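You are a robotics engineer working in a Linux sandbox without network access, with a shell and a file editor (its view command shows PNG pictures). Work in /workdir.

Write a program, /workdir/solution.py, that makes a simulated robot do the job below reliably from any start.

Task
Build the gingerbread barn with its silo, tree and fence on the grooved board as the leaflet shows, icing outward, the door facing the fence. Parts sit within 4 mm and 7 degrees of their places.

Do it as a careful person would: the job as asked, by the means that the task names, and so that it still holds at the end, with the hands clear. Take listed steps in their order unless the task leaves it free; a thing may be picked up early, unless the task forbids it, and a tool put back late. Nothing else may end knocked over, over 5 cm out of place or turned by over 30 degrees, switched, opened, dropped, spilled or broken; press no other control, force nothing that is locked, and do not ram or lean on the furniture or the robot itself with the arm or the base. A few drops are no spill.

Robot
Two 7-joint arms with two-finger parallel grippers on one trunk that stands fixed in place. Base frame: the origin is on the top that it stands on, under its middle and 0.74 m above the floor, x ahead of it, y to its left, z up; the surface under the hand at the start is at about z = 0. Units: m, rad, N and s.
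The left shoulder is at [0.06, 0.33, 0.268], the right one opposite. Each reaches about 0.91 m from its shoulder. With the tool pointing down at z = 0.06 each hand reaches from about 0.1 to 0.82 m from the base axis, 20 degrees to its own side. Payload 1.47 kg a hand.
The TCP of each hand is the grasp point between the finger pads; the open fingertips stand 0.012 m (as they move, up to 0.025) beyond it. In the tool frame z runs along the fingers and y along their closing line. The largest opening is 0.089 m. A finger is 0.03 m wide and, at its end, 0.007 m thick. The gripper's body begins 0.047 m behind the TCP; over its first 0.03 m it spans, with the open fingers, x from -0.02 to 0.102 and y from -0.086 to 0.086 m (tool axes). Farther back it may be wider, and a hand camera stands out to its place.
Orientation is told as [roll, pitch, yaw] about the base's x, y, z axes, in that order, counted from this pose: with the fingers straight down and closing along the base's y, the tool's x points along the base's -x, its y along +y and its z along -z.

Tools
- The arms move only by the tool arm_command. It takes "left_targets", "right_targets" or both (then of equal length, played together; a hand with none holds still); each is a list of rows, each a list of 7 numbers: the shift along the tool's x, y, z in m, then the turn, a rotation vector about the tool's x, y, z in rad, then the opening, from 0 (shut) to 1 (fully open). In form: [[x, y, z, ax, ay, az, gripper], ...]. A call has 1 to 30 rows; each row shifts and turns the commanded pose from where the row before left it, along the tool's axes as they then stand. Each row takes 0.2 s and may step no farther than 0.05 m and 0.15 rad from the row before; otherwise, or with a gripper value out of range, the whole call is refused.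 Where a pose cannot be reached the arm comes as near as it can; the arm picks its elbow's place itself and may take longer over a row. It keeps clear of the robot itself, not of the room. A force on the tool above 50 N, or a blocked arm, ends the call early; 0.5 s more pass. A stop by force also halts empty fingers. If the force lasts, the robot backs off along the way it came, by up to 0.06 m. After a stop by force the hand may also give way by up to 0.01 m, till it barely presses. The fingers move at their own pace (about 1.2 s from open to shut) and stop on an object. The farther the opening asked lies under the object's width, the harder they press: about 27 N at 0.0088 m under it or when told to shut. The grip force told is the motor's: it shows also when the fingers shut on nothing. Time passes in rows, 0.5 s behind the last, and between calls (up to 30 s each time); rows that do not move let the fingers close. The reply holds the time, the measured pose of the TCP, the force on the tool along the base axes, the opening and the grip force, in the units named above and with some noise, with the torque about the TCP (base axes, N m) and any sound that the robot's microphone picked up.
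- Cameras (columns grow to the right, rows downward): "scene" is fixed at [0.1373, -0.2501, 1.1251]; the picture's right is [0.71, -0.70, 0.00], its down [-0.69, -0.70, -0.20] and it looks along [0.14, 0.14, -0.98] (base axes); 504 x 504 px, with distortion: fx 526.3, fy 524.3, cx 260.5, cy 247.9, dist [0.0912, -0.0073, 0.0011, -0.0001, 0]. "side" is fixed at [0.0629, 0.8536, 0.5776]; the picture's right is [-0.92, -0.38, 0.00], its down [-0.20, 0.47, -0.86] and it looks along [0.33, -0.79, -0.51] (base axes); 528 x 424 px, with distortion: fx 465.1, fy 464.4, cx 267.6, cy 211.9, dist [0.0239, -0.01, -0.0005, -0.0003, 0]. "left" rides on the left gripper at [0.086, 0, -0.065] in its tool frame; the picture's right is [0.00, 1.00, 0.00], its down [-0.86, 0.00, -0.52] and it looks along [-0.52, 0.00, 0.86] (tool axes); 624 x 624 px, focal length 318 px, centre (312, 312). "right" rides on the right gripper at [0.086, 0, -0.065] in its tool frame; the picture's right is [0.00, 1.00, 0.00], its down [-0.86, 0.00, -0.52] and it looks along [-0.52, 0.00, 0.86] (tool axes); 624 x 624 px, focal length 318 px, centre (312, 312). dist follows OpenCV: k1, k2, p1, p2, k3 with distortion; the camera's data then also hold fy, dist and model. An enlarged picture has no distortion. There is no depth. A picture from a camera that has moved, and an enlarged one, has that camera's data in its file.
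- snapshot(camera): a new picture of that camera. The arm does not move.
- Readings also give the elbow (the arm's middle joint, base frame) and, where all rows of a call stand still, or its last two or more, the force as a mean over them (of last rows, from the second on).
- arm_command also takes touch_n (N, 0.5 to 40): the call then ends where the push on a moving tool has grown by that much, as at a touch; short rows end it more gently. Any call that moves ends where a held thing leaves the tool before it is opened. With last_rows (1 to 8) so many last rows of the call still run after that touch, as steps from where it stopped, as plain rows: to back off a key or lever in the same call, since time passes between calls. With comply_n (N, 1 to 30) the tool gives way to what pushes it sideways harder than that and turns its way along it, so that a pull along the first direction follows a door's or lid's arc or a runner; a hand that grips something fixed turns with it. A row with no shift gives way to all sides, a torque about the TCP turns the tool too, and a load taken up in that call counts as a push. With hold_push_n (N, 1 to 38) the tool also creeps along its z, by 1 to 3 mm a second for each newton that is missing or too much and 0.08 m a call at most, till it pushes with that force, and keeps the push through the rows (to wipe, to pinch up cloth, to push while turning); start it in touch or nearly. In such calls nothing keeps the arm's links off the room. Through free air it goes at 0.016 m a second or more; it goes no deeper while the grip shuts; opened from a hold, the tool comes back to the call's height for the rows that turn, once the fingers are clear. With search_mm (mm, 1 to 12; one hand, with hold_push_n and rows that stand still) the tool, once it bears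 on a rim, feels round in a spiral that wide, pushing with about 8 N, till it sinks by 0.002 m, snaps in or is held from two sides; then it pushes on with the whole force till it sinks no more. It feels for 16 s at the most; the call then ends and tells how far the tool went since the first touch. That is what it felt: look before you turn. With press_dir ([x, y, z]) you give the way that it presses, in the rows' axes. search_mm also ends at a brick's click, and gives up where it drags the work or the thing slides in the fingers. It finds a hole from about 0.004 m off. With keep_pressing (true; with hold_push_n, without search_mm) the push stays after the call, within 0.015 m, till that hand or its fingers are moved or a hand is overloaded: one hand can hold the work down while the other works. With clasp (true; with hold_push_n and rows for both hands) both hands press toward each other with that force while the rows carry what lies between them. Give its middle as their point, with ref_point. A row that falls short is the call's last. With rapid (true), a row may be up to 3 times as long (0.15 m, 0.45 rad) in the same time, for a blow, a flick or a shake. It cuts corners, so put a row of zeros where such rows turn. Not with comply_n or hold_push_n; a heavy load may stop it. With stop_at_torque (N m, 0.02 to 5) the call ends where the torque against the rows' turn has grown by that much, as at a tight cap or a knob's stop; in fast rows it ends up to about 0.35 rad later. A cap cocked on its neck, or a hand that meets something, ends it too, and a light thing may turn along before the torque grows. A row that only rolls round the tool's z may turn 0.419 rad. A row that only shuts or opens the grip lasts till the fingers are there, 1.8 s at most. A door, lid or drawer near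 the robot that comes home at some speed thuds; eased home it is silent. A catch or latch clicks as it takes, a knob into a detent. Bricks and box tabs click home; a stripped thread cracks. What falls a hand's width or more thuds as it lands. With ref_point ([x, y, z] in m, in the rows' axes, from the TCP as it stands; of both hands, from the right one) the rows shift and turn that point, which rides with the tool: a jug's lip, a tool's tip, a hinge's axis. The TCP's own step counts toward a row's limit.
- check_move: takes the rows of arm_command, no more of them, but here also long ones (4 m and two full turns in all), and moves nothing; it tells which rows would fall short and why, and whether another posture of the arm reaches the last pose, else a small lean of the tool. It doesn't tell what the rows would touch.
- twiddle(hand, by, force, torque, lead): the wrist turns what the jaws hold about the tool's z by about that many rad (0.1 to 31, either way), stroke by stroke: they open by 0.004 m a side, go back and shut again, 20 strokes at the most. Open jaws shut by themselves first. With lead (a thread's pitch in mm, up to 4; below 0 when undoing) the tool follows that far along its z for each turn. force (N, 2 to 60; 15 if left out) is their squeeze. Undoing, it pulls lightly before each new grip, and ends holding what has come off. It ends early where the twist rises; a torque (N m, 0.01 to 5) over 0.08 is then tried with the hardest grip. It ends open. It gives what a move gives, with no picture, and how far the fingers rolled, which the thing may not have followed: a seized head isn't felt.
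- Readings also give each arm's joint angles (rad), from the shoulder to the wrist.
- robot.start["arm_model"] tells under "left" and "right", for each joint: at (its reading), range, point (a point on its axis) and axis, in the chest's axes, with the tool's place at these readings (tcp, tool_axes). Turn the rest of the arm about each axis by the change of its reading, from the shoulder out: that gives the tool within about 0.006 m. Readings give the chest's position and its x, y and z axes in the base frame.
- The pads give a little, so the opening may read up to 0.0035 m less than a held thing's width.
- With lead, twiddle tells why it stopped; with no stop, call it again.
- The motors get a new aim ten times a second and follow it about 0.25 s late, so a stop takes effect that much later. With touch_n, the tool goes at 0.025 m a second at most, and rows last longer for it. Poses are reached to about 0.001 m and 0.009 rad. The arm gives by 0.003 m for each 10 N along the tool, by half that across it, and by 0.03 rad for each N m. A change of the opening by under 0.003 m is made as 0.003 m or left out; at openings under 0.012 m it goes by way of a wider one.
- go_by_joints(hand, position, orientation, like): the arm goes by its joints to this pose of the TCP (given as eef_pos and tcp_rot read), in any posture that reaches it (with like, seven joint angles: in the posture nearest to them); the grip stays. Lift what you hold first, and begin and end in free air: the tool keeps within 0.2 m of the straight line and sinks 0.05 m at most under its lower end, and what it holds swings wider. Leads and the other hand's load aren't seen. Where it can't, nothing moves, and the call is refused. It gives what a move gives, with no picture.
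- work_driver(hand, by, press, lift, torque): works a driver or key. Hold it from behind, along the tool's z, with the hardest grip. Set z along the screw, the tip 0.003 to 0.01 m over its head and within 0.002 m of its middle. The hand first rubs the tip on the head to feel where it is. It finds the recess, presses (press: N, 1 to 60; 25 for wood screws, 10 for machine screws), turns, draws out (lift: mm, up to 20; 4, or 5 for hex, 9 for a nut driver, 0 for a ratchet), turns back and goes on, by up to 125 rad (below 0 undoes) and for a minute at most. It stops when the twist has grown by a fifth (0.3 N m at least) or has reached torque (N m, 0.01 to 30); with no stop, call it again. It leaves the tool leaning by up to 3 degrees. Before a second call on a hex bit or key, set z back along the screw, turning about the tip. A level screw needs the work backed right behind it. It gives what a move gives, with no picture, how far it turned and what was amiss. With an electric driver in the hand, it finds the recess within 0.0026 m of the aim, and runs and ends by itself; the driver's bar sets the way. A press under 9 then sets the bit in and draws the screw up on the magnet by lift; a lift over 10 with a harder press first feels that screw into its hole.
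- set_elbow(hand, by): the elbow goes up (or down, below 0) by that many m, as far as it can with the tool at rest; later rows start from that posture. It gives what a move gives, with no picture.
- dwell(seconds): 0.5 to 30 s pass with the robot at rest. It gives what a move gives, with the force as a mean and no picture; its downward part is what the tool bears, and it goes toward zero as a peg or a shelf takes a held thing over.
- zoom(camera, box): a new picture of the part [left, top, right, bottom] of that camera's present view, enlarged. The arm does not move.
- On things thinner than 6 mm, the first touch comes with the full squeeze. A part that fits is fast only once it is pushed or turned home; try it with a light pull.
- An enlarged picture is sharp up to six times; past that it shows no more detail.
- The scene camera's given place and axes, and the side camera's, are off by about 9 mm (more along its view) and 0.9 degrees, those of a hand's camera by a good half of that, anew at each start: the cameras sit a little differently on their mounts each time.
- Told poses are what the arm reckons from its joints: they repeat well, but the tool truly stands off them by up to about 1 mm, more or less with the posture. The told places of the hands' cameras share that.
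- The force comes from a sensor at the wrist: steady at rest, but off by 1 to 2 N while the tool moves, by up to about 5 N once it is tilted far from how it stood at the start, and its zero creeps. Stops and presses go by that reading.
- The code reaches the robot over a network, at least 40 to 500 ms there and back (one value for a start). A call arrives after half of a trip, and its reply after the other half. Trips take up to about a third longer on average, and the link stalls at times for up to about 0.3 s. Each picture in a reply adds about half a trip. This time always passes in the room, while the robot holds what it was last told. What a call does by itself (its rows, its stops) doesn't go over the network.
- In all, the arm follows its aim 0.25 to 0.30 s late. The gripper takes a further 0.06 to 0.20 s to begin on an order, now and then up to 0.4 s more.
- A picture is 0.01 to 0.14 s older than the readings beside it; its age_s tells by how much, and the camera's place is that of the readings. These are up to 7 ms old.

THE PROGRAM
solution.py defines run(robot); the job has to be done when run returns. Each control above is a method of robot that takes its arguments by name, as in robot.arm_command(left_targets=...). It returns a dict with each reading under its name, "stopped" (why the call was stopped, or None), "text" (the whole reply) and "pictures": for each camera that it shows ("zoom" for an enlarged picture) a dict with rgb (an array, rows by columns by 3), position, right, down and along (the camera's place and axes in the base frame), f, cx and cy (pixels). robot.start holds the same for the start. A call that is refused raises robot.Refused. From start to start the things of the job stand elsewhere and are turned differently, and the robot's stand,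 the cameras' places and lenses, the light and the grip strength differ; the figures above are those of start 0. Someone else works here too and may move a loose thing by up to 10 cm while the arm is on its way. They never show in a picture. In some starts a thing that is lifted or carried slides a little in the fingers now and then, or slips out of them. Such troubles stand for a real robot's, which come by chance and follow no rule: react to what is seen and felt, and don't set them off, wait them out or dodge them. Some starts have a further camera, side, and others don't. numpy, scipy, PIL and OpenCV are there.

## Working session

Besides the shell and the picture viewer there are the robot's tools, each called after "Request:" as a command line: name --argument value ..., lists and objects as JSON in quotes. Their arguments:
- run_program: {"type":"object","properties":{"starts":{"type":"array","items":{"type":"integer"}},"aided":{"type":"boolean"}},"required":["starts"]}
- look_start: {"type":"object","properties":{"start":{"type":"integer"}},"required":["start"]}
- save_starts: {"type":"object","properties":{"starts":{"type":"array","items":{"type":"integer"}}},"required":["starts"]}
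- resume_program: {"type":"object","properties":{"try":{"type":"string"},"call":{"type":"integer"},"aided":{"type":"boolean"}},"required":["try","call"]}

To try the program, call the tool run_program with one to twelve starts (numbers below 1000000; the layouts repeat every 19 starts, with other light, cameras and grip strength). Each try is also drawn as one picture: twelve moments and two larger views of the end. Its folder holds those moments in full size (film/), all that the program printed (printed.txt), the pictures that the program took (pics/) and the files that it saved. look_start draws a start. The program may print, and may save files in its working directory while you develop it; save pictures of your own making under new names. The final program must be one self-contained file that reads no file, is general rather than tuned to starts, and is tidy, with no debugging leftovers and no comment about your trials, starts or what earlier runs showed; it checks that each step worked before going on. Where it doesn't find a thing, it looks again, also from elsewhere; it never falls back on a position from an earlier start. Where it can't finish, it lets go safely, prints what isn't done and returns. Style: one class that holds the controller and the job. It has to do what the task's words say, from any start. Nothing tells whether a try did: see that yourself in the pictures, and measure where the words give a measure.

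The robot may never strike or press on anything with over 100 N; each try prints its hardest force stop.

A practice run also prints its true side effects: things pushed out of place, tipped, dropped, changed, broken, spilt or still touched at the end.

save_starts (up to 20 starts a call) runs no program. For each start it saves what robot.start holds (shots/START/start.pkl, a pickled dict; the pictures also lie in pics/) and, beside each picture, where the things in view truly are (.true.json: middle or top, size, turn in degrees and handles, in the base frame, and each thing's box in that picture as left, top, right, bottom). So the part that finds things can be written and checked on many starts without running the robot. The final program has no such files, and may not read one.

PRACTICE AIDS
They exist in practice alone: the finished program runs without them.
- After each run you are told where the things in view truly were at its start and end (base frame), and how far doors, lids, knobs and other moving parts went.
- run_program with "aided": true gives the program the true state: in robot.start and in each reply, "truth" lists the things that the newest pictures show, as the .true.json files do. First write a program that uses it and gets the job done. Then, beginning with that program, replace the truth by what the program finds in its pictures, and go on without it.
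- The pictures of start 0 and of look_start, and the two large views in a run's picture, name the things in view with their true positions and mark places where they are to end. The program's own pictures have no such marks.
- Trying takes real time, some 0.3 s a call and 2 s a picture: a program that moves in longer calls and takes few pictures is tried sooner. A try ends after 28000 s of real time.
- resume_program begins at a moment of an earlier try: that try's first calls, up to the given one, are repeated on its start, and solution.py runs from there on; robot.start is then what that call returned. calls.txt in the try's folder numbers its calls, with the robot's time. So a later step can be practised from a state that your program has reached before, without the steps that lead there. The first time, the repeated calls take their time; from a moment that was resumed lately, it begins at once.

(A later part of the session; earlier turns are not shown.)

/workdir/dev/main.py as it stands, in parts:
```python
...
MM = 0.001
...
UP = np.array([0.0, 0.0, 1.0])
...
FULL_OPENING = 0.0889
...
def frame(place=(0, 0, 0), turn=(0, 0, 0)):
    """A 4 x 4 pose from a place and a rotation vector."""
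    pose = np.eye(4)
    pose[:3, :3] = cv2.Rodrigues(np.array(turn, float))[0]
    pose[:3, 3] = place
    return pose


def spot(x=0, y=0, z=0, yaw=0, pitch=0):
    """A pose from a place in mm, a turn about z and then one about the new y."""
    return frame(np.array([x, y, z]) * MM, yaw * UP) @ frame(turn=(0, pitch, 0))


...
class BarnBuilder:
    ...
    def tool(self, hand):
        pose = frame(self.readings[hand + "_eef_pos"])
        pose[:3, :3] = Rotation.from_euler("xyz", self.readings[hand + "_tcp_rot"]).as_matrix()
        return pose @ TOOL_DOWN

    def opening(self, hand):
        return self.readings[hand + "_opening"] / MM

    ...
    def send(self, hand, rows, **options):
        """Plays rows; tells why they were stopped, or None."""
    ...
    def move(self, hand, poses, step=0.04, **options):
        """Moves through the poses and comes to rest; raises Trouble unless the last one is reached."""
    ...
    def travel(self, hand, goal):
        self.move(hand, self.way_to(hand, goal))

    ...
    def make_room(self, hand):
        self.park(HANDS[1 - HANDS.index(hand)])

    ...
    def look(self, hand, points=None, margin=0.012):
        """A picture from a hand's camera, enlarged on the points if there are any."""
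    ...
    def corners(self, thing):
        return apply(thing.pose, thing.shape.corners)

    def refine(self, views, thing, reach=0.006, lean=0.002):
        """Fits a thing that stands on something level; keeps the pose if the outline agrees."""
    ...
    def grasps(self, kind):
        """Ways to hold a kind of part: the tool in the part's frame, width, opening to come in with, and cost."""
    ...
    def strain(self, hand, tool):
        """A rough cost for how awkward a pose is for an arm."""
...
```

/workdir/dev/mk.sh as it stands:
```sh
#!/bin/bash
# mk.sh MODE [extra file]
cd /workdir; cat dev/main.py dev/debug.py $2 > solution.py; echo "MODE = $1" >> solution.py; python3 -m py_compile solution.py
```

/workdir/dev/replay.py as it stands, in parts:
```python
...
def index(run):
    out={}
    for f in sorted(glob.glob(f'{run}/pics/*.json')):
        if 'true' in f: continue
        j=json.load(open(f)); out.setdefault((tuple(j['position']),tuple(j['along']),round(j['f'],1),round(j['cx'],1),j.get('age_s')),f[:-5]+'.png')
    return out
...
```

```bash
cd /workdir && cat > dev/x_grip2.py <<'E'
RESUME="/workdir/runs/018_start0/state0043_window_gable.pkl"
class X(Resumed):
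    def go(self, hand, openings):
        self.grip[hand] = openings[-1] * MM / FULL_OPENING
        t = self.readings["t"]
        self.send(hand, [[0.0] * 6 + [o * MM / FULL_OPENING] for o in openings])
        return f"{self.opening(hand):.1f}/{self.readings[hand + '_grasp_force']:.1f}({self.readings['t'] - t:.1f}s)"
    def build(self):
        for hand, name in (("right", "window gable"), ("left", "door gable")):
            part = [t for t in self.things if t.name == name][0]
            grasp = min([g for g in self.grasps(part.kind) if g.cost == 0], key=lambda g: self.strain(hand, part.pose @ g.pose))
            self.make_room(hand)
            self.grip[hand] = 22 * MM / FULL_OPENING
            self.travel(hand, part.pose @ grasp.pose @ spot(z=-100))
            self.refine([self.look(hand, self.corners(part))], part)
            self.move(hand, [part.pose @ grasp.pose], 0.01)
            for wide, asks in [(22, [3.5])] * 3 + [(22, [2.8])] * 3 + [(13, [3.5])] * 3 + [(22, [19, 16, 13, 10, 7, 3.5])] * 2 + [(22, [4.5])] * 3:
                self.go(hand, [wide] * 3)
                print(wide, asks, self.go(hand, asks), self.go(hand, asks[-1:] * 2), self.go(hand, asks[-1:] * 5))
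            self.go(hand, [22] * 3)
            self.move(hand, [frame(0.08 * UP) @ self.tool(hand)])
E
dev/mk.sh X dev/x_grip2.py
```

```text
(no output)
```

Request:
resume_program --try "018_start0" --call 43

```text
start 0: the program ran to its end; ended at 254 s after 123 calls; force stops 0; side effects: none; picture: runs/023_start0/film.png
truly, at the start (base frame, m): grooved cake board middle [0.315, 0.054, 0.01], turned -83.0 degrees; door gable middle [0.377, 0.279, 0.055], turned -94.0 degrees; window gable middle [0.317, -0.193, 0.055], turned -96.0 degrees; gingerbread wall middle [0.325, 0.282, 0.034], turned -94.0 degrees; gingerbread roof middle [0.103, 0.193, 0.012], turned -34.0 degrees; gingerbread wall middle [0.265, -0.187, 0.034], turned -96.0 degrees; gingerbread roof middle [0.378, -0.464, 0.012], turned -71.0 degrees; peppermint stick middle [0.353, 0.419, 0.02], turned 170.0 degrees; gingerbread silo middle [0.439, -0.202, 0.043], turned -44.0 degrees; candy dome middle [0.434, -0.113, 0.015], turned -171.0 degrees; gingerbread tree middle [0.214, -0.181, 0.044], turned -96.0 degrees; gingerbread fence middle [0.274, 0.286, 0.025], turned -94.0 degrees; gingerbread leaflet middle [0.614, 0.113, 0.133], turned -96.0 degrees; biscuit rest middle [0.265, -0.187, 0.009], turned -96.0 degrees; biscuit rest middle [0.325, 0.282, 0.009], turned -94.0 degrees; mixing bowl middle [0.585, -0.45, 0.058], turned -90.0 degrees
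truly, at the end (base frame, m): grooved cake board middle [0.315, 0.054, 0.01], turned -83.0 degrees; door gable middle [0.377, 0.279, 0.055], turned -94.0 degrees; window gable middle [0.316, -0.193, 0.055], turned -96.0 degrees; gingerbread wall middle [0.325, 0.282, 0.034], turned -94.0 degrees; gingerbread roof middle [0.103, 0.193, 0.012], turned -34.0 degrees; gingerbread wall middle [0.265, -0.187, 0.034], turned -96.0 degrees; gingerbread roof middle [0.378, -0.464, 0.012], turned -71.0 degrees; peppermint stick middle [0.353, 0.419, 0.02], turned 170.0 degrees; gingerbread silo middle [0.439, -0.202, 0.043], turned -44.0 degrees; candy dome middle [0.434, -0.113, 0.015], turned -171.0 degrees; gingerbread tree middle [0.214, -0.181, 0.044], turned -96.0 degrees; gingerbread fence middle [0.274, 0.286, 0.025], turned -94.0 degrees; biscuit rest middle [0.325, 0.282, 0.009], turned -94.0 degrees; candy rest middle [0.353, 0.419, 0.01], turned -100.0 degrees; gingerbread leaflet middle [0.614, 0.113, 0.133], turned -96.0 degrees; enamel dough pan middle [0.585, 0.55, 0.038], turned -90.0 degrees
[2 t=74.5] refine window gable 0.9231 [-0.04  0.28 -0.03] [ 0.29  0.64 -7.66]
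22 [3.5] 6.8/8.9(1.2s) 6.8/8.8(1.0s) 6.8/9.4(1.5s)
22 [3.5] 5.7/23.2(1.7s) 5.7/23.4(1.0s) 5.7/23.8(1.6s)
22 [3.5] 6.1/5.5(1.3s) 6.1/5.3(1.0s) 6.1/4.8(1.5s)
22 [2.8] 6.1/10.6(1.2s) 6.1/10.4(1.0s) 6.1/10.0(1.6s)
22 [2.8] 6.1/9.8(1.1s) 6.1/9.7(1.0s) 6.1/10.3(1.6s)
22 [2.8] 6.1/10.5(1.2s) 6.1/10.5(1.0s) 6.1/9.8(1.5s)
13 [3.5] 6.1/5.4(1.0s) 6.1/4.7(1.0s) 6.1/5.1(1.6s)
13 [3.5] 6.1/4.8(1.6s) 6.1/5.0(0.9s) 6.1/4.7(1.6s)
13 [3.5] 6.1/5.0(1.2s) 6.1/5.4(1.0s) 6.1/5.0(1.6s)
22 [19, 16, 13, 10, 7, 3.5] 6.1/4.7(2.0s) 6.1/4.5(1.0s) 6.1/4.0(1.6s)
22 [19, 16, 13, 10, 7, 3.5] 6.1/6.8(2.2s) 6.1/6.8(0.9s) 6.1/6.2(1.6s)
22 [4.5] 6.1/5.7(1.2s) 6.1/5.3(1.0s) 6.1/5.3(1.6s)
22 [4.5] 6.1/5.0(1.1s) 6.1/4.8(1.0s) 6.1/5.7(1.6s)
22 [4.5] 6.1/4.9(1.2s) 6.1/5.0(1.0s) 6.1/5.1(1.6s)
[64 t=170.5] refine door gable 0.9835 [ 0.43 -0.14  0.12] [-0.2  -1.26  3.07]
22 [3.5] 6.5/24.2(1.7s) 6.5/23.8(1.0s) 6.5/23.8(1.6s)
22 [3.5] 6.1/25.7(2.1s) 6.1/25.8(1.0s) 6.1/25.7(1.6s)
22 [3.5] 6.5/5.5(1.1s) 6.5/5.3(1.0s) 6.5/6.0(1.6s)
22 [2.8] 6.5/10.6(1.2s) 6.5/10.2(1.0s) 6.5/10.0(1.6s)
22 [2.8] 6.5/10.4(1.1s) 6.5/10.6(1.0s) 6.5/9.9(1.6s)
22 [2.8] 6.5/10.2(1.2s) 6.5/9.9(0.9s) 6.5/10.6(1.6s)
13 [3.5] 6.5/5.6(1.0s) 6.5/5.7(1.0s) 6.5/5.1(1.6s)
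13 [3.5] 6.5/4.9(1.1s) 6.5/5.3(1.0s) 6.5/5.8(1.6s)
13 [3.5] 6.5/5.4(1.2s) 6.5/5.0(0.9s) 6.5/4.9(1.6s)
22 [19, 16, 13, 10, 7, 3.5] 6.5/5.9(1.8s) 6.5/5.8(1.0s) 6.5/5.6(1.6s)
22 [19, 16, 13, 10, 7, 3.5] 6.1/25.5(1.9s) 6.1/25.5(1.0s) 6.1/25.6(1.6s)
22 [4.5] 6.5/4.6(1.2s) 6.5/5.1(1.0s) 6.5/5.1(1.7s)
22 [4.5] 6.5/5.6(1.6s) 6.5/5.4(0.9s) 6.5/5.5(1.6s)
22 [4.5] 6.5/5.4(1.2s) 6.5/5.3(1.0s) 6.5/5.2(1.6s)
cpu 0.659986487
```

```bash
cd /workdir && python3 - <<'E'
s=open('dev/x_grip2.py').read()
s=s.replace("def go(self, hand, openings):","def go(self, hand, openings, jog=0.0):")
s=s.replace("[[0.0] * 6 + [o * MM / FULL_OPENING] for o in openings]","[[0.0, 0.0, jog * (-1) ** k, 0.0, 0.0, 0.0, o * MM / FULL_OPENING] for k, o in enumerate(openings)]")
a=s.index("            for wide, asks in"); b=s.index("            self.go(hand, [22] * 3)\n            self.move")
s=s[:a]+'''            for wide, asks, jog in ([(22, [3.8] * 4, 0.0002)] * 12 if hand == "right" else [(22, [5.8], 0)] * 4 + [(22, [4.6], 0)] * 8):
                self.go(hand, [wide] * 3)
                print(wide, asks, self.go(hand, asks, jog), self.go(hand, asks[-1:] * 4))
'''+s[b:]
open('dev/x_grip2.py','w').write(s)
E
dev/mk.sh X dev/x_grip2.py
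```

```text
(no output)
```

Request:
resume_program --try "018_start0" --call 43

```text
start 0: the program ran to its end; ended at 209 s after 84 calls; force stops 0; side effects: none; picture: runs/024_start0/film.png
truly, at the start (base frame, m): grooved cake board middle [0.315, 0.054, 0.01], turned -83.0 degrees; door gable middle [0.377, 0.279, 0.055], turned -94.0 degrees; window gable middle [0.317, -0.193, 0.055], turned -96.0 degrees; gingerbread wall middle [0.325, 0.282, 0.034], turned -94.0 degrees; gingerbread roof middle [0.103, 0.193, 0.012], turned -34.0 degrees; gingerbread wall middle [0.265, -0.187, 0.034], turned -96.0 degrees; gingerbread roof middle [0.378, -0.464, 0.012], turned -71.0 degrees; peppermint stick middle [0.353, 0.419, 0.02], turned 170.0 degrees; gingerbread silo middle [0.439, -0.202, 0.043], turned -44.0 degrees; candy dome middle [0.434, -0.113, 0.015], turned -171.0 degrees; gingerbread tree middle [0.214, -0.181, 0.044], turned -96.0 degrees; gingerbread fence middle [0.274, 0.286, 0.025], turned -94.0 degrees; gingerbread leaflet middle [0.614, 0.113, 0.133], turned -96.0 degrees; biscuit rest middle [0.265, -0.187, 0.009], turned -96.0 degrees; biscuit rest middle [0.325, 0.282, 0.009], turned -94.0 degrees; mixing bowl middle [0.585, -0.45, 0.058], turned -90.0 degrees
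truly, at the end (base frame, m): grooved cake board middle [0.315, 0.054, 0.01], turned -83.0 degrees; door gable middle [0.377, 0.279, 0.055], turned -94.0 degrees; window gable middle [0.327, -0.194, 0.054], turned -96.0 degrees; gingerbread wall middle [0.325, 0.282, 0.034], turned -94.0 degrees; gingerbread roof middle [0.103, 0.193, 0.012], turned -34.0 degrees; gingerbread wall middle [0.265, -0.187, 0.034], turned -96.0 degrees; gingerbread roof middle [0.378, -0.464, 0.012], turned -71.0 degrees; peppermint stick middle [0.353, 0.419, 0.02], turned 170.0 degrees; gingerbread silo middle [0.439, -0.202, 0.043], turned -44.0 degrees; candy dome middle [0.434, -0.113, 0.015], turned -171.0 degrees; gingerbread tree middle [0.214, -0.181, 0.044], turned -96.0 degrees; gingerbread fence middle [0.274, 0.286, 0.025], turned -94.0 degrees; biscuit rest middle [0.325, 0.282, 0.009], turned -94.0 degrees; candy rest middle [0.353, 0.419, 0.01], turned -100.0 degrees; gingerbread leaflet middle [0.614, 0.113, 0.133], turned -96.0 degrees; enamel dough pan middle [0.585, 0.55, 0.038], turned -90.0 degrees
[2 t=74.5] refine window gable 0.9534 [-0.03  0.26 -0.03] [ 0.26  0.38 -7.81]
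22 [3.8, 3.8, 3.8, 3.8] 6.1/21.9(1.8s) 6.1/22.0(1.3s)
22 [3.8, 3.8, 3.8, 3.8] 6.1/4.9(1.8s) 6.1/5.6(1.4s)
22 [3.8, 3.8, 3.8, 3.8] 6.1/4.8(1.8s) 6.1/5.8(1.4s)
22 [3.8, 3.8, 3.8, 3.8] 6.1/5.4(1.7s) 6.1/5.6(1.4s)
22 [3.8, 3.8, 3.8, 3.8] 6.1/5.8(1.8s) 6.1/4.7(1.4s)
22 [3.8, 3.8, 3.8, 3.8] 6.1/4.9(1.7s) 6.1/5.5(1.4s)
22 [3.8, 3.8, 3.8, 3.8] 6.1/5.7(1.8s) 6.1/5.0(1.4s)
22 [3.8, 3.8, 3.8, 3.8] 6.1/5.5(2.2s) 6.1/4.9(1.4s)
22 [3.8, 3.8, 3.8, 3.8] 6.1/4.8(1.8s) 6.1/5.5(1.4s)
22 [3.8, 3.8, 3.8, 3.8] 6.1/5.2(1.8s) 6.1/5.1(1.4s)
22 [3.8, 3.8, 3.8, 3.8] 6.1/5.0(1.8s) 6.1/5.0(1.3s)
22 [3.8, 3.8, 3.8, 3.8] 6.1/5.1(1.8s) 6.1/4.9(1.4s)
[45 t=151.8] refine door gable 0.9784 [ 0.24 -0.15  0.08] [-0.35 -2.09  3.99]
22 [5.8] 6.8/2.2(1.2s) 6.8/2.3(1.4s)
22 [5.8] 6.8/2.9(1.2s) 6.8/3.2(1.4s)
22 [5.8] 6.8/3.1(1.2s) 6.8/2.8(1.3s)
22 [5.8] 6.8/3.3(1.2s) 6.8/3.7(1.4s)
22 [4.6] 6.5/22.9(1.7s) 6.5/22.8(1.4s)
22 [4.6] 6.5/5.4(1.2s) 6.5/5.3(1.5s)
22 [4.6] 6.5/5.4(1.2s) 6.5/5.1(1.4s)
22 [4.6] 6.5/4.4(1.5s) 6.5/4.8(1.4s)
22 [4.6] 6.5/4.5(1.2s) 6.5/4.4(1.4s)
22 [4.6] 6.5/4.7(1.2s) 6.5/4.6(1.3s)
22 [4.6] 6.5/4.5(1.2s) 6.5/4.3(1.4s)
22 [4.6] 6.5/4.4(1.2s) 6.5/4.7(1.4s)
cpu 0.728357688
```

```bash
cd /workdir && ls && ls dev && wc -l dev/*.py
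```

```text
__pycache__
dev
pics
runs
shots
solution.py
start0
base.py
cal0.pkl
chroma.py
debug.py
fitboard.py
fitparts.py
kin.py
kin2.txt
layouts.py
main.py
mk.sh
mont.py
p.sh
r2.py
r3.py
rect.py
replay.py
show.py
vis.py
x1.py
x_grip.py
x_grip2.py
   82 dev/base.py
   20 dev/chroma.py
  124 dev/debug.py
   44 dev/fitboard.py
   57 dev/fitparts.py
   19 dev/kin.py
   15 dev/layouts.py
  787 dev/main.py
   13 dev/mont.py
   16 dev/r2.py
    6 dev/r3.py
   21 dev/rect.py
   37 dev/replay.py
   13 dev/show.py
  113 dev/vis.py
    1 dev/x1.py
   35 dev/x_grip.py
   21 dev/x_grip2.py
 1424 total
```

```bash
cd /workdir && sed -n 1,400p dev/main.py
```

```text
"""Builds the gingerbread barn with its silo, tree and fence on the grooved board."""
from types import SimpleNamespace

import cv2
import numpy as np
from numpy.linalg import inv, norm
from scipy.spatial.transform import Rotation

MM = 0.001
DEG = np.pi / 180
UP = np.array([0.0, 0.0, 1.0])
HANDS = ("left", "right")
TOOL_DOWN = np.diag([-1.0, 1.0, -1.0, 1.0])
FULL_OPENING = 0.0889
CLEAR_HEIGHT = 0.145

# The kit, in mm. Places are in the board's frame: x to the right, y to the back.
FLOOR = 8
BARN = (-38, 24)
GABLE_OFFSET, WALL_OFFSET = 47.25, 41.75
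SILO_PLACE, TREE_PLACE, FENCE_PLACE = (74.1, 46), (76.3, -40.2), (-38, -72.3)
PEAK, PITCH = 98, 40 * DEG
RACK_FLOOR, RACK_SLOTS = 6, (-52, 0, 52)


def unit(vectors):
    return vectors / np.maximum(norm(vectors, axis=-1, keepdims=True), 1e-12)


def ramp(value, zero, one):
    return np.clip((value - zero) / (one - zero), 0, 1)


def wrap(angle):
    return (angle + np.pi) % (2 * np.pi) - np.pi


def frame(place=(0, 0, 0), turn=(0, 0, 0)):
    """A 4 x 4 pose from a place and a rotation vector."""
    pose = np.eye(4)
    pose[:3, :3] = cv2.Rodrigues(np.array(turn, float))[0]
    pose[:3, 3] = place
    return pose


def spot(x=0, y=0, z=0, yaw=0, pitch=0):
    """A pose from a place in mm, a turn about z and then one about the new y."""
    return frame(np.array([x, y, z]) * MM, yaw * UP) @ frame(turn=(0, pitch, 0))


def turn_of(pose):
    return Rotation.from_matrix(pose[:3, :3]).as_rotvec()


def apply(pose, points):
    return np.asarray(points) @ pose[:3, :3].T + pose[:3, 3]


def heading(pose):
    return np.arctan2(-pose[0, 1], pose[1, 1])


def circle(radius, z, middle=(0, 0), corners=24):
    angles = np.arange(corners) * 2 * np.pi / corners
    return np.c_[middle[0] + radius * np.cos(angles), middle[1] + radius * np.sin(angles), np.full(corners, z)]


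def block(x0, x1, y0, y1, z0, z1):
    return [[(x0, y0, z), (x1, y0, z), (x1, y1, z), (x0, y1, z)] for z in (z0, z1)]


def biscuit(outline):
    return [[(x, y, z) for x, z in outline] for y in (-3.5, 3.5)]


def turned(profile):
    return [(circle(*low), circle(*high)) for low, high in zip(profile, profile[1:])]


def kerb(middle, inner, outer):
    (x, y), (a, b), (c, d) = middle, inner, outer
    return [block(x + x0, x + x1, y + y0, y + y1, FLOOR, 20)
            for x0, x1, y0, y1 in ((-c, c, b, d), (-c, c, -d, -b), (-c, -a, -b, b), (a, c, -b, b))]


def make_shape(solids, paints, bevel=0.0, spacing=2.0):
    """A union of convex solids, each given by its two end faces in mm, with points along its edges."""
    paints = [paints] * len(solids) if isinstance(paints, str) else paints
    planes, samples, corners = [], [], []
    for ends, paint in zip(solids, paints):
        low, high = np.array(ends, float) * MM
        count = len(low)
        cap = np.cross(low[1] - low[0], low[2] - low[1])
        normals = unit(np.vstack([np.cross(np.roll(low, -1, 0) - low, high - low), cap, cap]))
        anchors = np.vstack([low, low[0], high[0]])
        normals *= np.sign(((anchors - (low + high).mean(0) / 2) * normals).sum(1))[:, None]
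        planes.append(np.c_[normals, -(normals * anchors).sum(1)])
        corners += [low, high]
        for i in range(count):
            j = (i + 1) % count
            for a, b, face, side in ((low[i], low[j], count, i), (high[i], high[j], count + 1, i),
                                     (low[j], high[j], i, j)):
                steps = max(1, int(norm(b - a) / (spacing * MM)))
                samples += [(a + (k + 0.5) / steps * (b - a), unit(b - a), normals[face], normals[side], paint)
                            for k in range(steps)]
    shape = SimpleNamespace(planes=np.vstack(planes), starts=np.cumsum([0] + [len(p) for p in planes[:-1]]),
                            corners=np.vstack(corners), bevel=bevel * MM, paint=paints[0])
    points, along, first, second, paint = (np.array(column) for column in zip(*samples))
    exposed = np.minimum(gap(shape, points + 5e-4 * first - 2e-4 * second),
                         gap(shape, points + 5e-4 * second - 2e-4 * first)) > -1e-5
    keep = exposed | ((first * second).sum(1) > 0.7)
    shape.points, shape.along, shape.paints = points[keep], along[keep], paint[keep]
    shape.first, shape.second = first[keep], second[keep]
    shape.middle = (shape.corners.min(0) + shape.corners.max(0)) / 2
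    shape.radius = norm(shape.corners - shape.middle, axis=1).max()
    return shape


def gap(shape, points):
    """How far each point lies outside the shape; below zero inside."""
    depths = points @ shape.planes[:, :3].T + shape.planes[:, 3]
    return np.maximum.reduceat(depths, shape.starts, axis=1).min(1)


def blocked(shape, points, eye, slack=3e-4):
    """Whether the shape cuts the line from each point to the eye."""
    near = points @ shape.planes[:, :3].T + shape.planes[:, 3] + slack
    fall = near - (shape.planes[:, :3] @ eye + shape.planes[:, 3] + slack)
    fall[np.abs(fall) < 1e-12] = 1e-12
    cut = near / fall
    enter = np.maximum.reduceat(np.where(fall > 0, cut, 0), shape.starts, axis=1)
    leave = np.minimum.reduceat(np.where(fall < 0, cut, 1), shape.starts, axis=1)
    return (np.maximum(enter, 0) < np.minimum(leave, 1)).any(1)


def fingertip(opening):
    """How far the fingertips stand beyond the TCP at an opening, both in mm."""
    return 24.7 - (opening / 2 - 9) ** 2 / 99


def hand_shape(opening):
    """The gripper with its camera and wrist in the tool frame, at an opening in mm."""
    half, tip = opening / 2, fingertip(opening)
    knuckle = [(half, tip - 39), (half + 13, tip - 39), (54 + 0.38 * opening, -38 - 0.35 * opening), (40, -95)]
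    solids = [[block(-23, 23, -51, 51, -47, 0)[0], block(-38, 38, -51, 51, -160, 0)[0]],
              block(-57, -30, -15, 15, -125, -80), [circle(55, z, corners=8) for z in (-160, -280)]]
    for s in (-1, 1):
        solids += [block(-15.5, 15.5, s * half, s * (half + 7), tip - 40, tip),
                   block(-9, 9, s * (half + 7), s * (half + 13), tip - 40, tip - 8),
                   [[(x, s * y, z) for y, z in knuckle] for x in (-14, 14)]]
    return solids


def kit_shapes():
    """Every kind of thing in the kit. Plates stand on z = 0 with their iced face toward -y."""
    down, out = np.array([np.cos(PITCH), -np.sin(PITCH)]), np.array([np.sin(PITCH), np.cos(PITCH)])
    eave, shoulder = np.array([0, PEAK]) + 71 * down, (45, PEAK - 45 * np.tan(PITCH))
    gable = [biscuit([(-45, 0), (45, 0), shoulder, (0, PEAK), (-45, shoulder[1])])]
    for piece in ([(45, 38.3), (56.2, 42.3), eave, shoulder],
                  [(56.2, 42.3), eave + 7 * out + 5.5 * down, eave + 7 * out, eave]):
        gable += [biscuit([(s * x, z) for x, z in piece]) for s in (-1, 1)]
    tree = [block(-10, 10, -3.5, 3.5, 0, 17.5), biscuit([(-14.2, 55.6), (14.2, 55.6), (0, 77)])]
    tree += [biscuit([(-a, low), (a, low), (b, high), (-b, high)])
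             for a, low, b, high in ((27.4, 17.5, 11.5, 37.5), (21.4, 37.5, 6.8, 55.6))]
    board = [block(-115, 115, -92, 92, 0, FLOOR - 0.6),
             block(BARN[0] - 37.5, BARN[0] + 37.5, BARN[1] - 43, BARN[1] + 43, FLOOR, 20)]
    board += kerb(BARN, (46, 51.5), (49.4, 55)) + kerb(TREE_PLACE, (10.75, 4.25), (14.3, 7.7))
    board += kerb(FENCE_PLACE, (35, 4.25), (38.3, 7.7))
    rims = [(circle(19.5, z, SILO_PLACE), circle(24.3, z, SILO_PLACE)) for z in (FLOOR, 20)]
    board += [[(inner[i - 1], outer[i - 1], outer[i], inner[i]) for inner, outer in rims] for i in range(24)]
    rack = [block(-49.7, 49.7, -68, 68, 0, RACK_FLOOR)]
    rack += [block(-50, 50, y + s * 4.5, y + s * 10.8, RACK_FLOOR, 18) for y in RACK_SLOTS for s in (-1, 1)]
    rest = [block(-18, 18, -40, 40, 0, 5)]
    rest += [block(s * 6.2, s * 18, t * 30, t * 40, 5, 19.2) for s in (-1, 1) for t in (-1, 1)]
    dome = turned([(19.8, 6.8), (20.1, 14), (18.6, 20), (15.5, 25), (10.8, 28.5), (3, 30.2)])
    return {
        "board": make_shape(board, "white"),
        "rack": make_shape(rack, "blue", 0.8),
        "rest": make_shape(rest, "blue", 0.8),
        "gable": make_shape(gable, "biscuit", 0.8),
        "wall": make_shape([block(-42.75, 42.75, -3.5, 3.5, 0, 56.1)], "biscuit", 0.8),
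        "fence": make_shape([block(-34, 34, -3.5, 3.5, 0, 38.1)], "biscuit", 0.8),
        "tree": make_shape(tree, "biscuit", 0.8),
        "roof": make_shape([block(-34.6, 34.6, -59.1, 59.1, 0, 6.7)] + turned([(10, 6.7), (9.6, 19), (6.8, 23.5)]),
                           ["biscuit", "red", "red"], 0.5),
        "stick": make_shape([[circle(6.05, y)[:, [0, 2, 1]] for y in (-55.4, 55.4)]], "white"),
        "silo": make_shape(turned([(19.1, 0), (19.1, 86.3)]), "biscuit"),
        "dome": make_shape(dome + turned([(9, 0), (9, 6.8)]), "red"),
    }


class Trouble(Exception):
    """A step that did not go as meant."""


class BarnBuilder:
    """Drives both arms, keeps a model of the kit up to date from the cameras, and does the job."""

    def __init__(self, robot):
        self.robot = robot
        self.readings = dict(robot.start)
        chest = np.array(robot.start["chest position"])
        self.shoulder = {h: (chest + robot.start["arm_model"][h]["point"][0])[:2] for h in HANDS}
        self.grip = {h: 1.0 for h in HANDS}
        self.load = {h: None for h in HANDS}
        self.nominal_mount = frame((0.086, 0, -0.065), (0, -31.15 * DEG, 0)) @ frame(turn=90 * DEG * UP)
        self.mount = {h: self.nominal_mount for h in HANDS}
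        self.table = {h: 0.0 for h in HANDS}
        self.shapes = kit_shapes()
        self.hand_shapes = {}
        self.things = []
        self.board = None
        self.overviews = []

    # ------------------------------------------------------------------ motion

    def tool(self, hand):
        pose = frame(self.readings[hand + "_eef_pos"])
        pose[:3, :3] = Rotation.from_euler("xyz", self.readings[hand + "_tcp_rot"]).as_matrix()
        return pose @ TOOL_DOWN

    def opening(self, hand):
        return self.readings[hand + "_opening"] / MM

    def hand_model(self, opening):
        """The hand's shape for sight lines, and points on it and on its camera for clearances."""
        key = int(round(opening))
        if key not in self.hand_shapes:
            shape = make_shape(hand_shape(key), "black", spacing=6)
            camera = make_shape([block(75, 108, -14, 14, -102, -66)], "black", spacing=6)
            shape.skin = np.vstack([shape.points, shape.corners, camera.points, camera.corners])
            self.hand_shapes[key] = shape
        return self.hand_shapes[key]

    def rows(self, hand, poses, step=0.04, swing=0.14, start=None):
        """Rows that take the tool from where it stands through the poses."""
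        rows, last = [], self.tool(hand) if start is None else start
        for pose in poses:
            shift, turn = pose[:3, 3] - last[:3, 3], turn_of(inv(last) @ pose)
            count = max(1, int(np.ceil(max(norm(shift) / step, norm(turn) / swing))))
            for k in range(count):
                axes = (last @ frame(turn=turn * k / count))[:3, :3]
                rows.append([*map(float, axes.T @ shift / count), *map(float, turn / count), self.grip[hand]])
            last = pose
        return rows

    def send(self, hand, rows, **options):
        """Plays rows; tells why they were stopped, or None."""
        for first in range(0, len(rows), 30):
            reply = self.robot.arm_command(**{hand + "_targets": rows[first:first + 30]}, **options)
            self.readings.update(reply)
            if reply["stopped"]:
                return reply["stopped"]
        return None

    def still(self, hand, count):
        return [[0.0] * 6 + [self.grip[hand]]] * count

    def move(self, hand, poses, step=0.04, **options):
        """Moves through the poses and comes to rest; raises Trouble unless the last one is reached."""
        for way in (poses, poses[-1:]):
            stopped = self.send(hand, self.rows(hand, way, step) + self.still(hand, 2), **options)
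            miss = inv(poses[-1]) @ self.tool(hand)
            if not stopped and norm(miss[:3, 3]) < 0.003 and norm(turn_of(miss)) < 0.03:
                return
            if stopped or norm(miss[:3, 3]) > 0.03:
                break
        raise Trouble(f"the {hand} hand did not arrive ({stopped or 'out of reach'})")

    def set_opening(self, hand, opening):
        self.grip[hand] = float(np.clip(opening * MM / FULL_OPENING, 0, 1))
        self.send(hand, self.still(hand, 1))
        self.send(hand, self.still(hand, 2))

    def azimuth(self, hand, pose):
        x, y = pose[:2, 3] - self.shoulder[hand]
        return np.arctan2(y, x)

    def wrist(self, hand):
        """The tool's heading against the arm's, counted from the wrist's one end stop to the other."""
        rough = np.pi + self.readings[hand + "_joint angles"][6] * (1 if hand == "left" else -1)
        tool = self.tool(hand)
        return rough + wrap(heading(tool) - self.azimuth(hand, tool) - rough)

    def raised(self, pose, cargo=None):
        """The pose lifted clear of the kit: upward, or back along the tool where it leans away from a near base."""
        skin = self.hand_model(20).skin if cargo is None else np.vstack([self.hand_model(20).skin, cargo])
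        rise = max(0, CLEAR_HEIGHT - apply(pose, skin)[:, 2].min())
        outward = min((pose[:2, 3] - base for base in self.shoulder.values()), key=norm)
        leans_away = norm(outward) < 0.24 and pose[:2, 2] @ unit(outward) < -0.15
        return frame(rise * (pose[:3, 2] / pose[2, 2] if leans_away else UP)) @ pose

    def route(self, hand, start, goal, wrist, cargo=None):
        """Poses up, across and down, round the arm's own base and the way that the wrist can turn."""
        ends = [self.raised(pose, cargo) for pose in (start, goal)]
        wanted = (heading(goal) - self.azimuth(hand, ends[1])) % (2 * np.pi)
        choices = [w for w in wanted + 2 * np.pi * np.array([-1, 0, 1]) if -0.2 < w < 2 * np.pi + 0.2]
        final = min(choices, key=lambda w: abs(w - wrist))
        first = wrist + wrap(self.azimuth(hand, start) - self.azimuth(hand, ends[0]))
        yaws = (first + self.azimuth(hand, ends[0]), final + self.azimuth(hand, ends[1]))
        tilts = [frame(turn=-yaw * UP) @ frame(turn=turn_of(pose)) for yaw, pose in zip(yaws, ends)]
        radii = [norm(pose[:2, 3] - self.shoulder[hand]) for pose in ends]
        heights = [pose[2, 3] for pose in ends]
        poses = [ends[0]]
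        for t in np.linspace(0, 1, 9)[1:]:
            outward = (1 - t) * ends[0][:2, 3] + t * ends[1][:2, 3] - self.shoulder[hand]
            least = min(0.28, radii[0] + 0.8 * t, radii[1] + 0.8 * (1 - t))
            climb = min(1, 2 * t) if heights[1] > heights[0] else max(0, 2 * t - 1)
            place = np.append(self.shoulder[hand] + unit(outward) * max(norm(outward), least),
                              (1 - climb) * heights[0] + climb * heights[1])
            share = np.clip(t * 1.6 - 0.3, 0, 1) if min(radii) < 0.25 else t
            lean = tilts[0] @ frame(turn=share * turn_of(inv(tilts[0]) @ tilts[1]))
            poses.append(frame(place, (yaws[0] + share * (yaws[1] - yaws[0])) * UP) @ lean)
        return poses + [goal], final

    def can_reach(self, hand, poses):
        try:
            reply = self.robot.check_move(**{hand + "_targets": self.rows(hand, poses, 4, 4)})
        except self.robot.Refused:
            return False
        return "fall short" not in reply["text"]

    def cargo(self, hand):
        load = self.load[hand]
        return None if load is None else apply(load.held, load.shape.corners)

    def way_to(self, hand, goal):
        return self.route(hand, self.tool(hand), goal, self.wrist(hand), self.cargo(hand))[0]

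    def travel(self, hand, goal):
        self.move(hand, self.way_to(hand, goal))

    def park(self, hand):
        """Swings the arm out to its own side, high above everything."""
        side = 1 if hand == "left" else -1
        place = np.append(self.shoulder[hand] + (0.04, 0.35 * side), 0.5)
        if norm(self.tool(hand)[:3, 3] - place) > 0.02:
            wrist = np.clip(self.wrist(hand), 0.8, 2 * np.pi - 0.8)
            self.travel(hand, frame(place, (wrist + side * 84 * DEG) * UP) @ TOOL_DOWN)

    def make_room(self, hand):
        self.park(HANDS[1 - HANDS.index(hand)])

    # ------------------------------------------------------------------ seeing

    def make_view(self, picture, pose):
        """A picture with its camera and with maps of how much each pixel looks like each material."""
        rgb = cv2.GaussianBlur(picture["rgb"].astype(np.float32), (0, 0), 0.8)
        logs = np.log(rgb + 8)
        warm, yellow = logs[..., 0] - logs[..., 1], logs[..., 1] - logs[..., 2]
        maps = {"biscuit": ramp(warm - 0.1 * yellow, 0.2, 0.33) * ramp(warm - 0.5 * yellow, 0.6, 0.4),
                "red": ramp(warm - 0.5 * yellow, 0.4, 0.7),
                "blue": ramp(warm + yellow, -0.1, -0.3),
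                "white": rgb.min(2) / 255}
        return SimpleNamespace(pose=pose, f=picture["f"], centre=np.array([picture["cx"], picture["cy"]]) - 0.5,
                               rgb=rgb, maps=maps, size=np.array(rgb.shape[1::-1]), hand=None)

    def project(self, view, points):
        local = (points - view.pose[:3, 3]) @ view.pose[:3, :3]
        return local[..., :2] / np.maximum(local[..., 2:], 1e-3) * view.f + view.centre

    def look(self, hand, points=None, margin=0.012):
        """A picture from a hand's camera, enlarged on the points if there are any."""
        tool = self.tool(hand)
        whole = self.robot.start["pictures"][hand]
        width = whole["rgb"].shape[0]
        side = width
        if points is not None:
            lens = SimpleNamespace(pose=tool @ self.mount[hand], f=whole["f"],
                                   centre=np.array([whole["cx"], whole["cy"]]))
            cloud = np.vstack([points + sign * margin * axis for axis in np.eye(3) for sign in (-1, 1)])
            pixels = np.clip(self.project(lens, cloud), 0, width)
            side = int(np.clip(np.ptp(pixels, axis=0).max(), width / 6, width))
        if side > 0.9 * width:
            picture = self.robot.snapshot(camera=hand)["pictures"][hand]
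        else:
            left, top = np.clip((pixels.min(0) + pixels.max(0) - side) / 2, 0, width - side).astype(int).tolist()
            picture = self.robot.zoom(camera=hand, box=[left, top, left + side, top + side])["pictures"]["zoom"]
        axes = np.c_[picture["right"], picture["down"], picture["along"]] @ self.nominal_mount[:3, :3].T
        tool[:3, :3] = Rotation.from_matrix(axes).as_matrix()
        view = self.make_view(picture, tool @ self.mount[hand])
        view.hand, view.tool, view.fingers = hand, tool, self.hand_model(self.opening(hand))
        return view

    def outline(self, view, thing, pose):
        """The thing's edge points that should show: their paints, places, outward and running directions."""
        shape, eye = thing.shape, apply(inv(pose), view.pose[:3, 3])
        rays = unit(eye - shape.points)
        facing, other = (rays * shape.first).sum(1), (rays * shape.second).sum(1)
        creased = thing.kind == "board"
        chosen = np.flatnonzero((shape.first[:, 2] > 0.9) & (facing > 0) if creased else facing * other < 0)
        points, rays, first, second = shape.points[chosen], rays[chosen], shape.first[chosen], shape.second[chosen]
        across = unit(np.cross(shape.along[chosen], rays))
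        across *= np.sign((across * (second + first * (facing[chosen] * other[chosen] < 0)[:, None])).sum(1))[:, None]
        if creased:
            shown = ~blocked(shape, points + 2e-4 * first, eye, 1e-5)
        else:
            shown = ~blocked(shape, points + 8e-4 * across - 0.2 * rays, eye)
            rounding = ((first + second) * across).sum(1) / (1 + (first * second).sum(1)) - 1
            points = points - shape.bevel * rounding[:, None] * across
```

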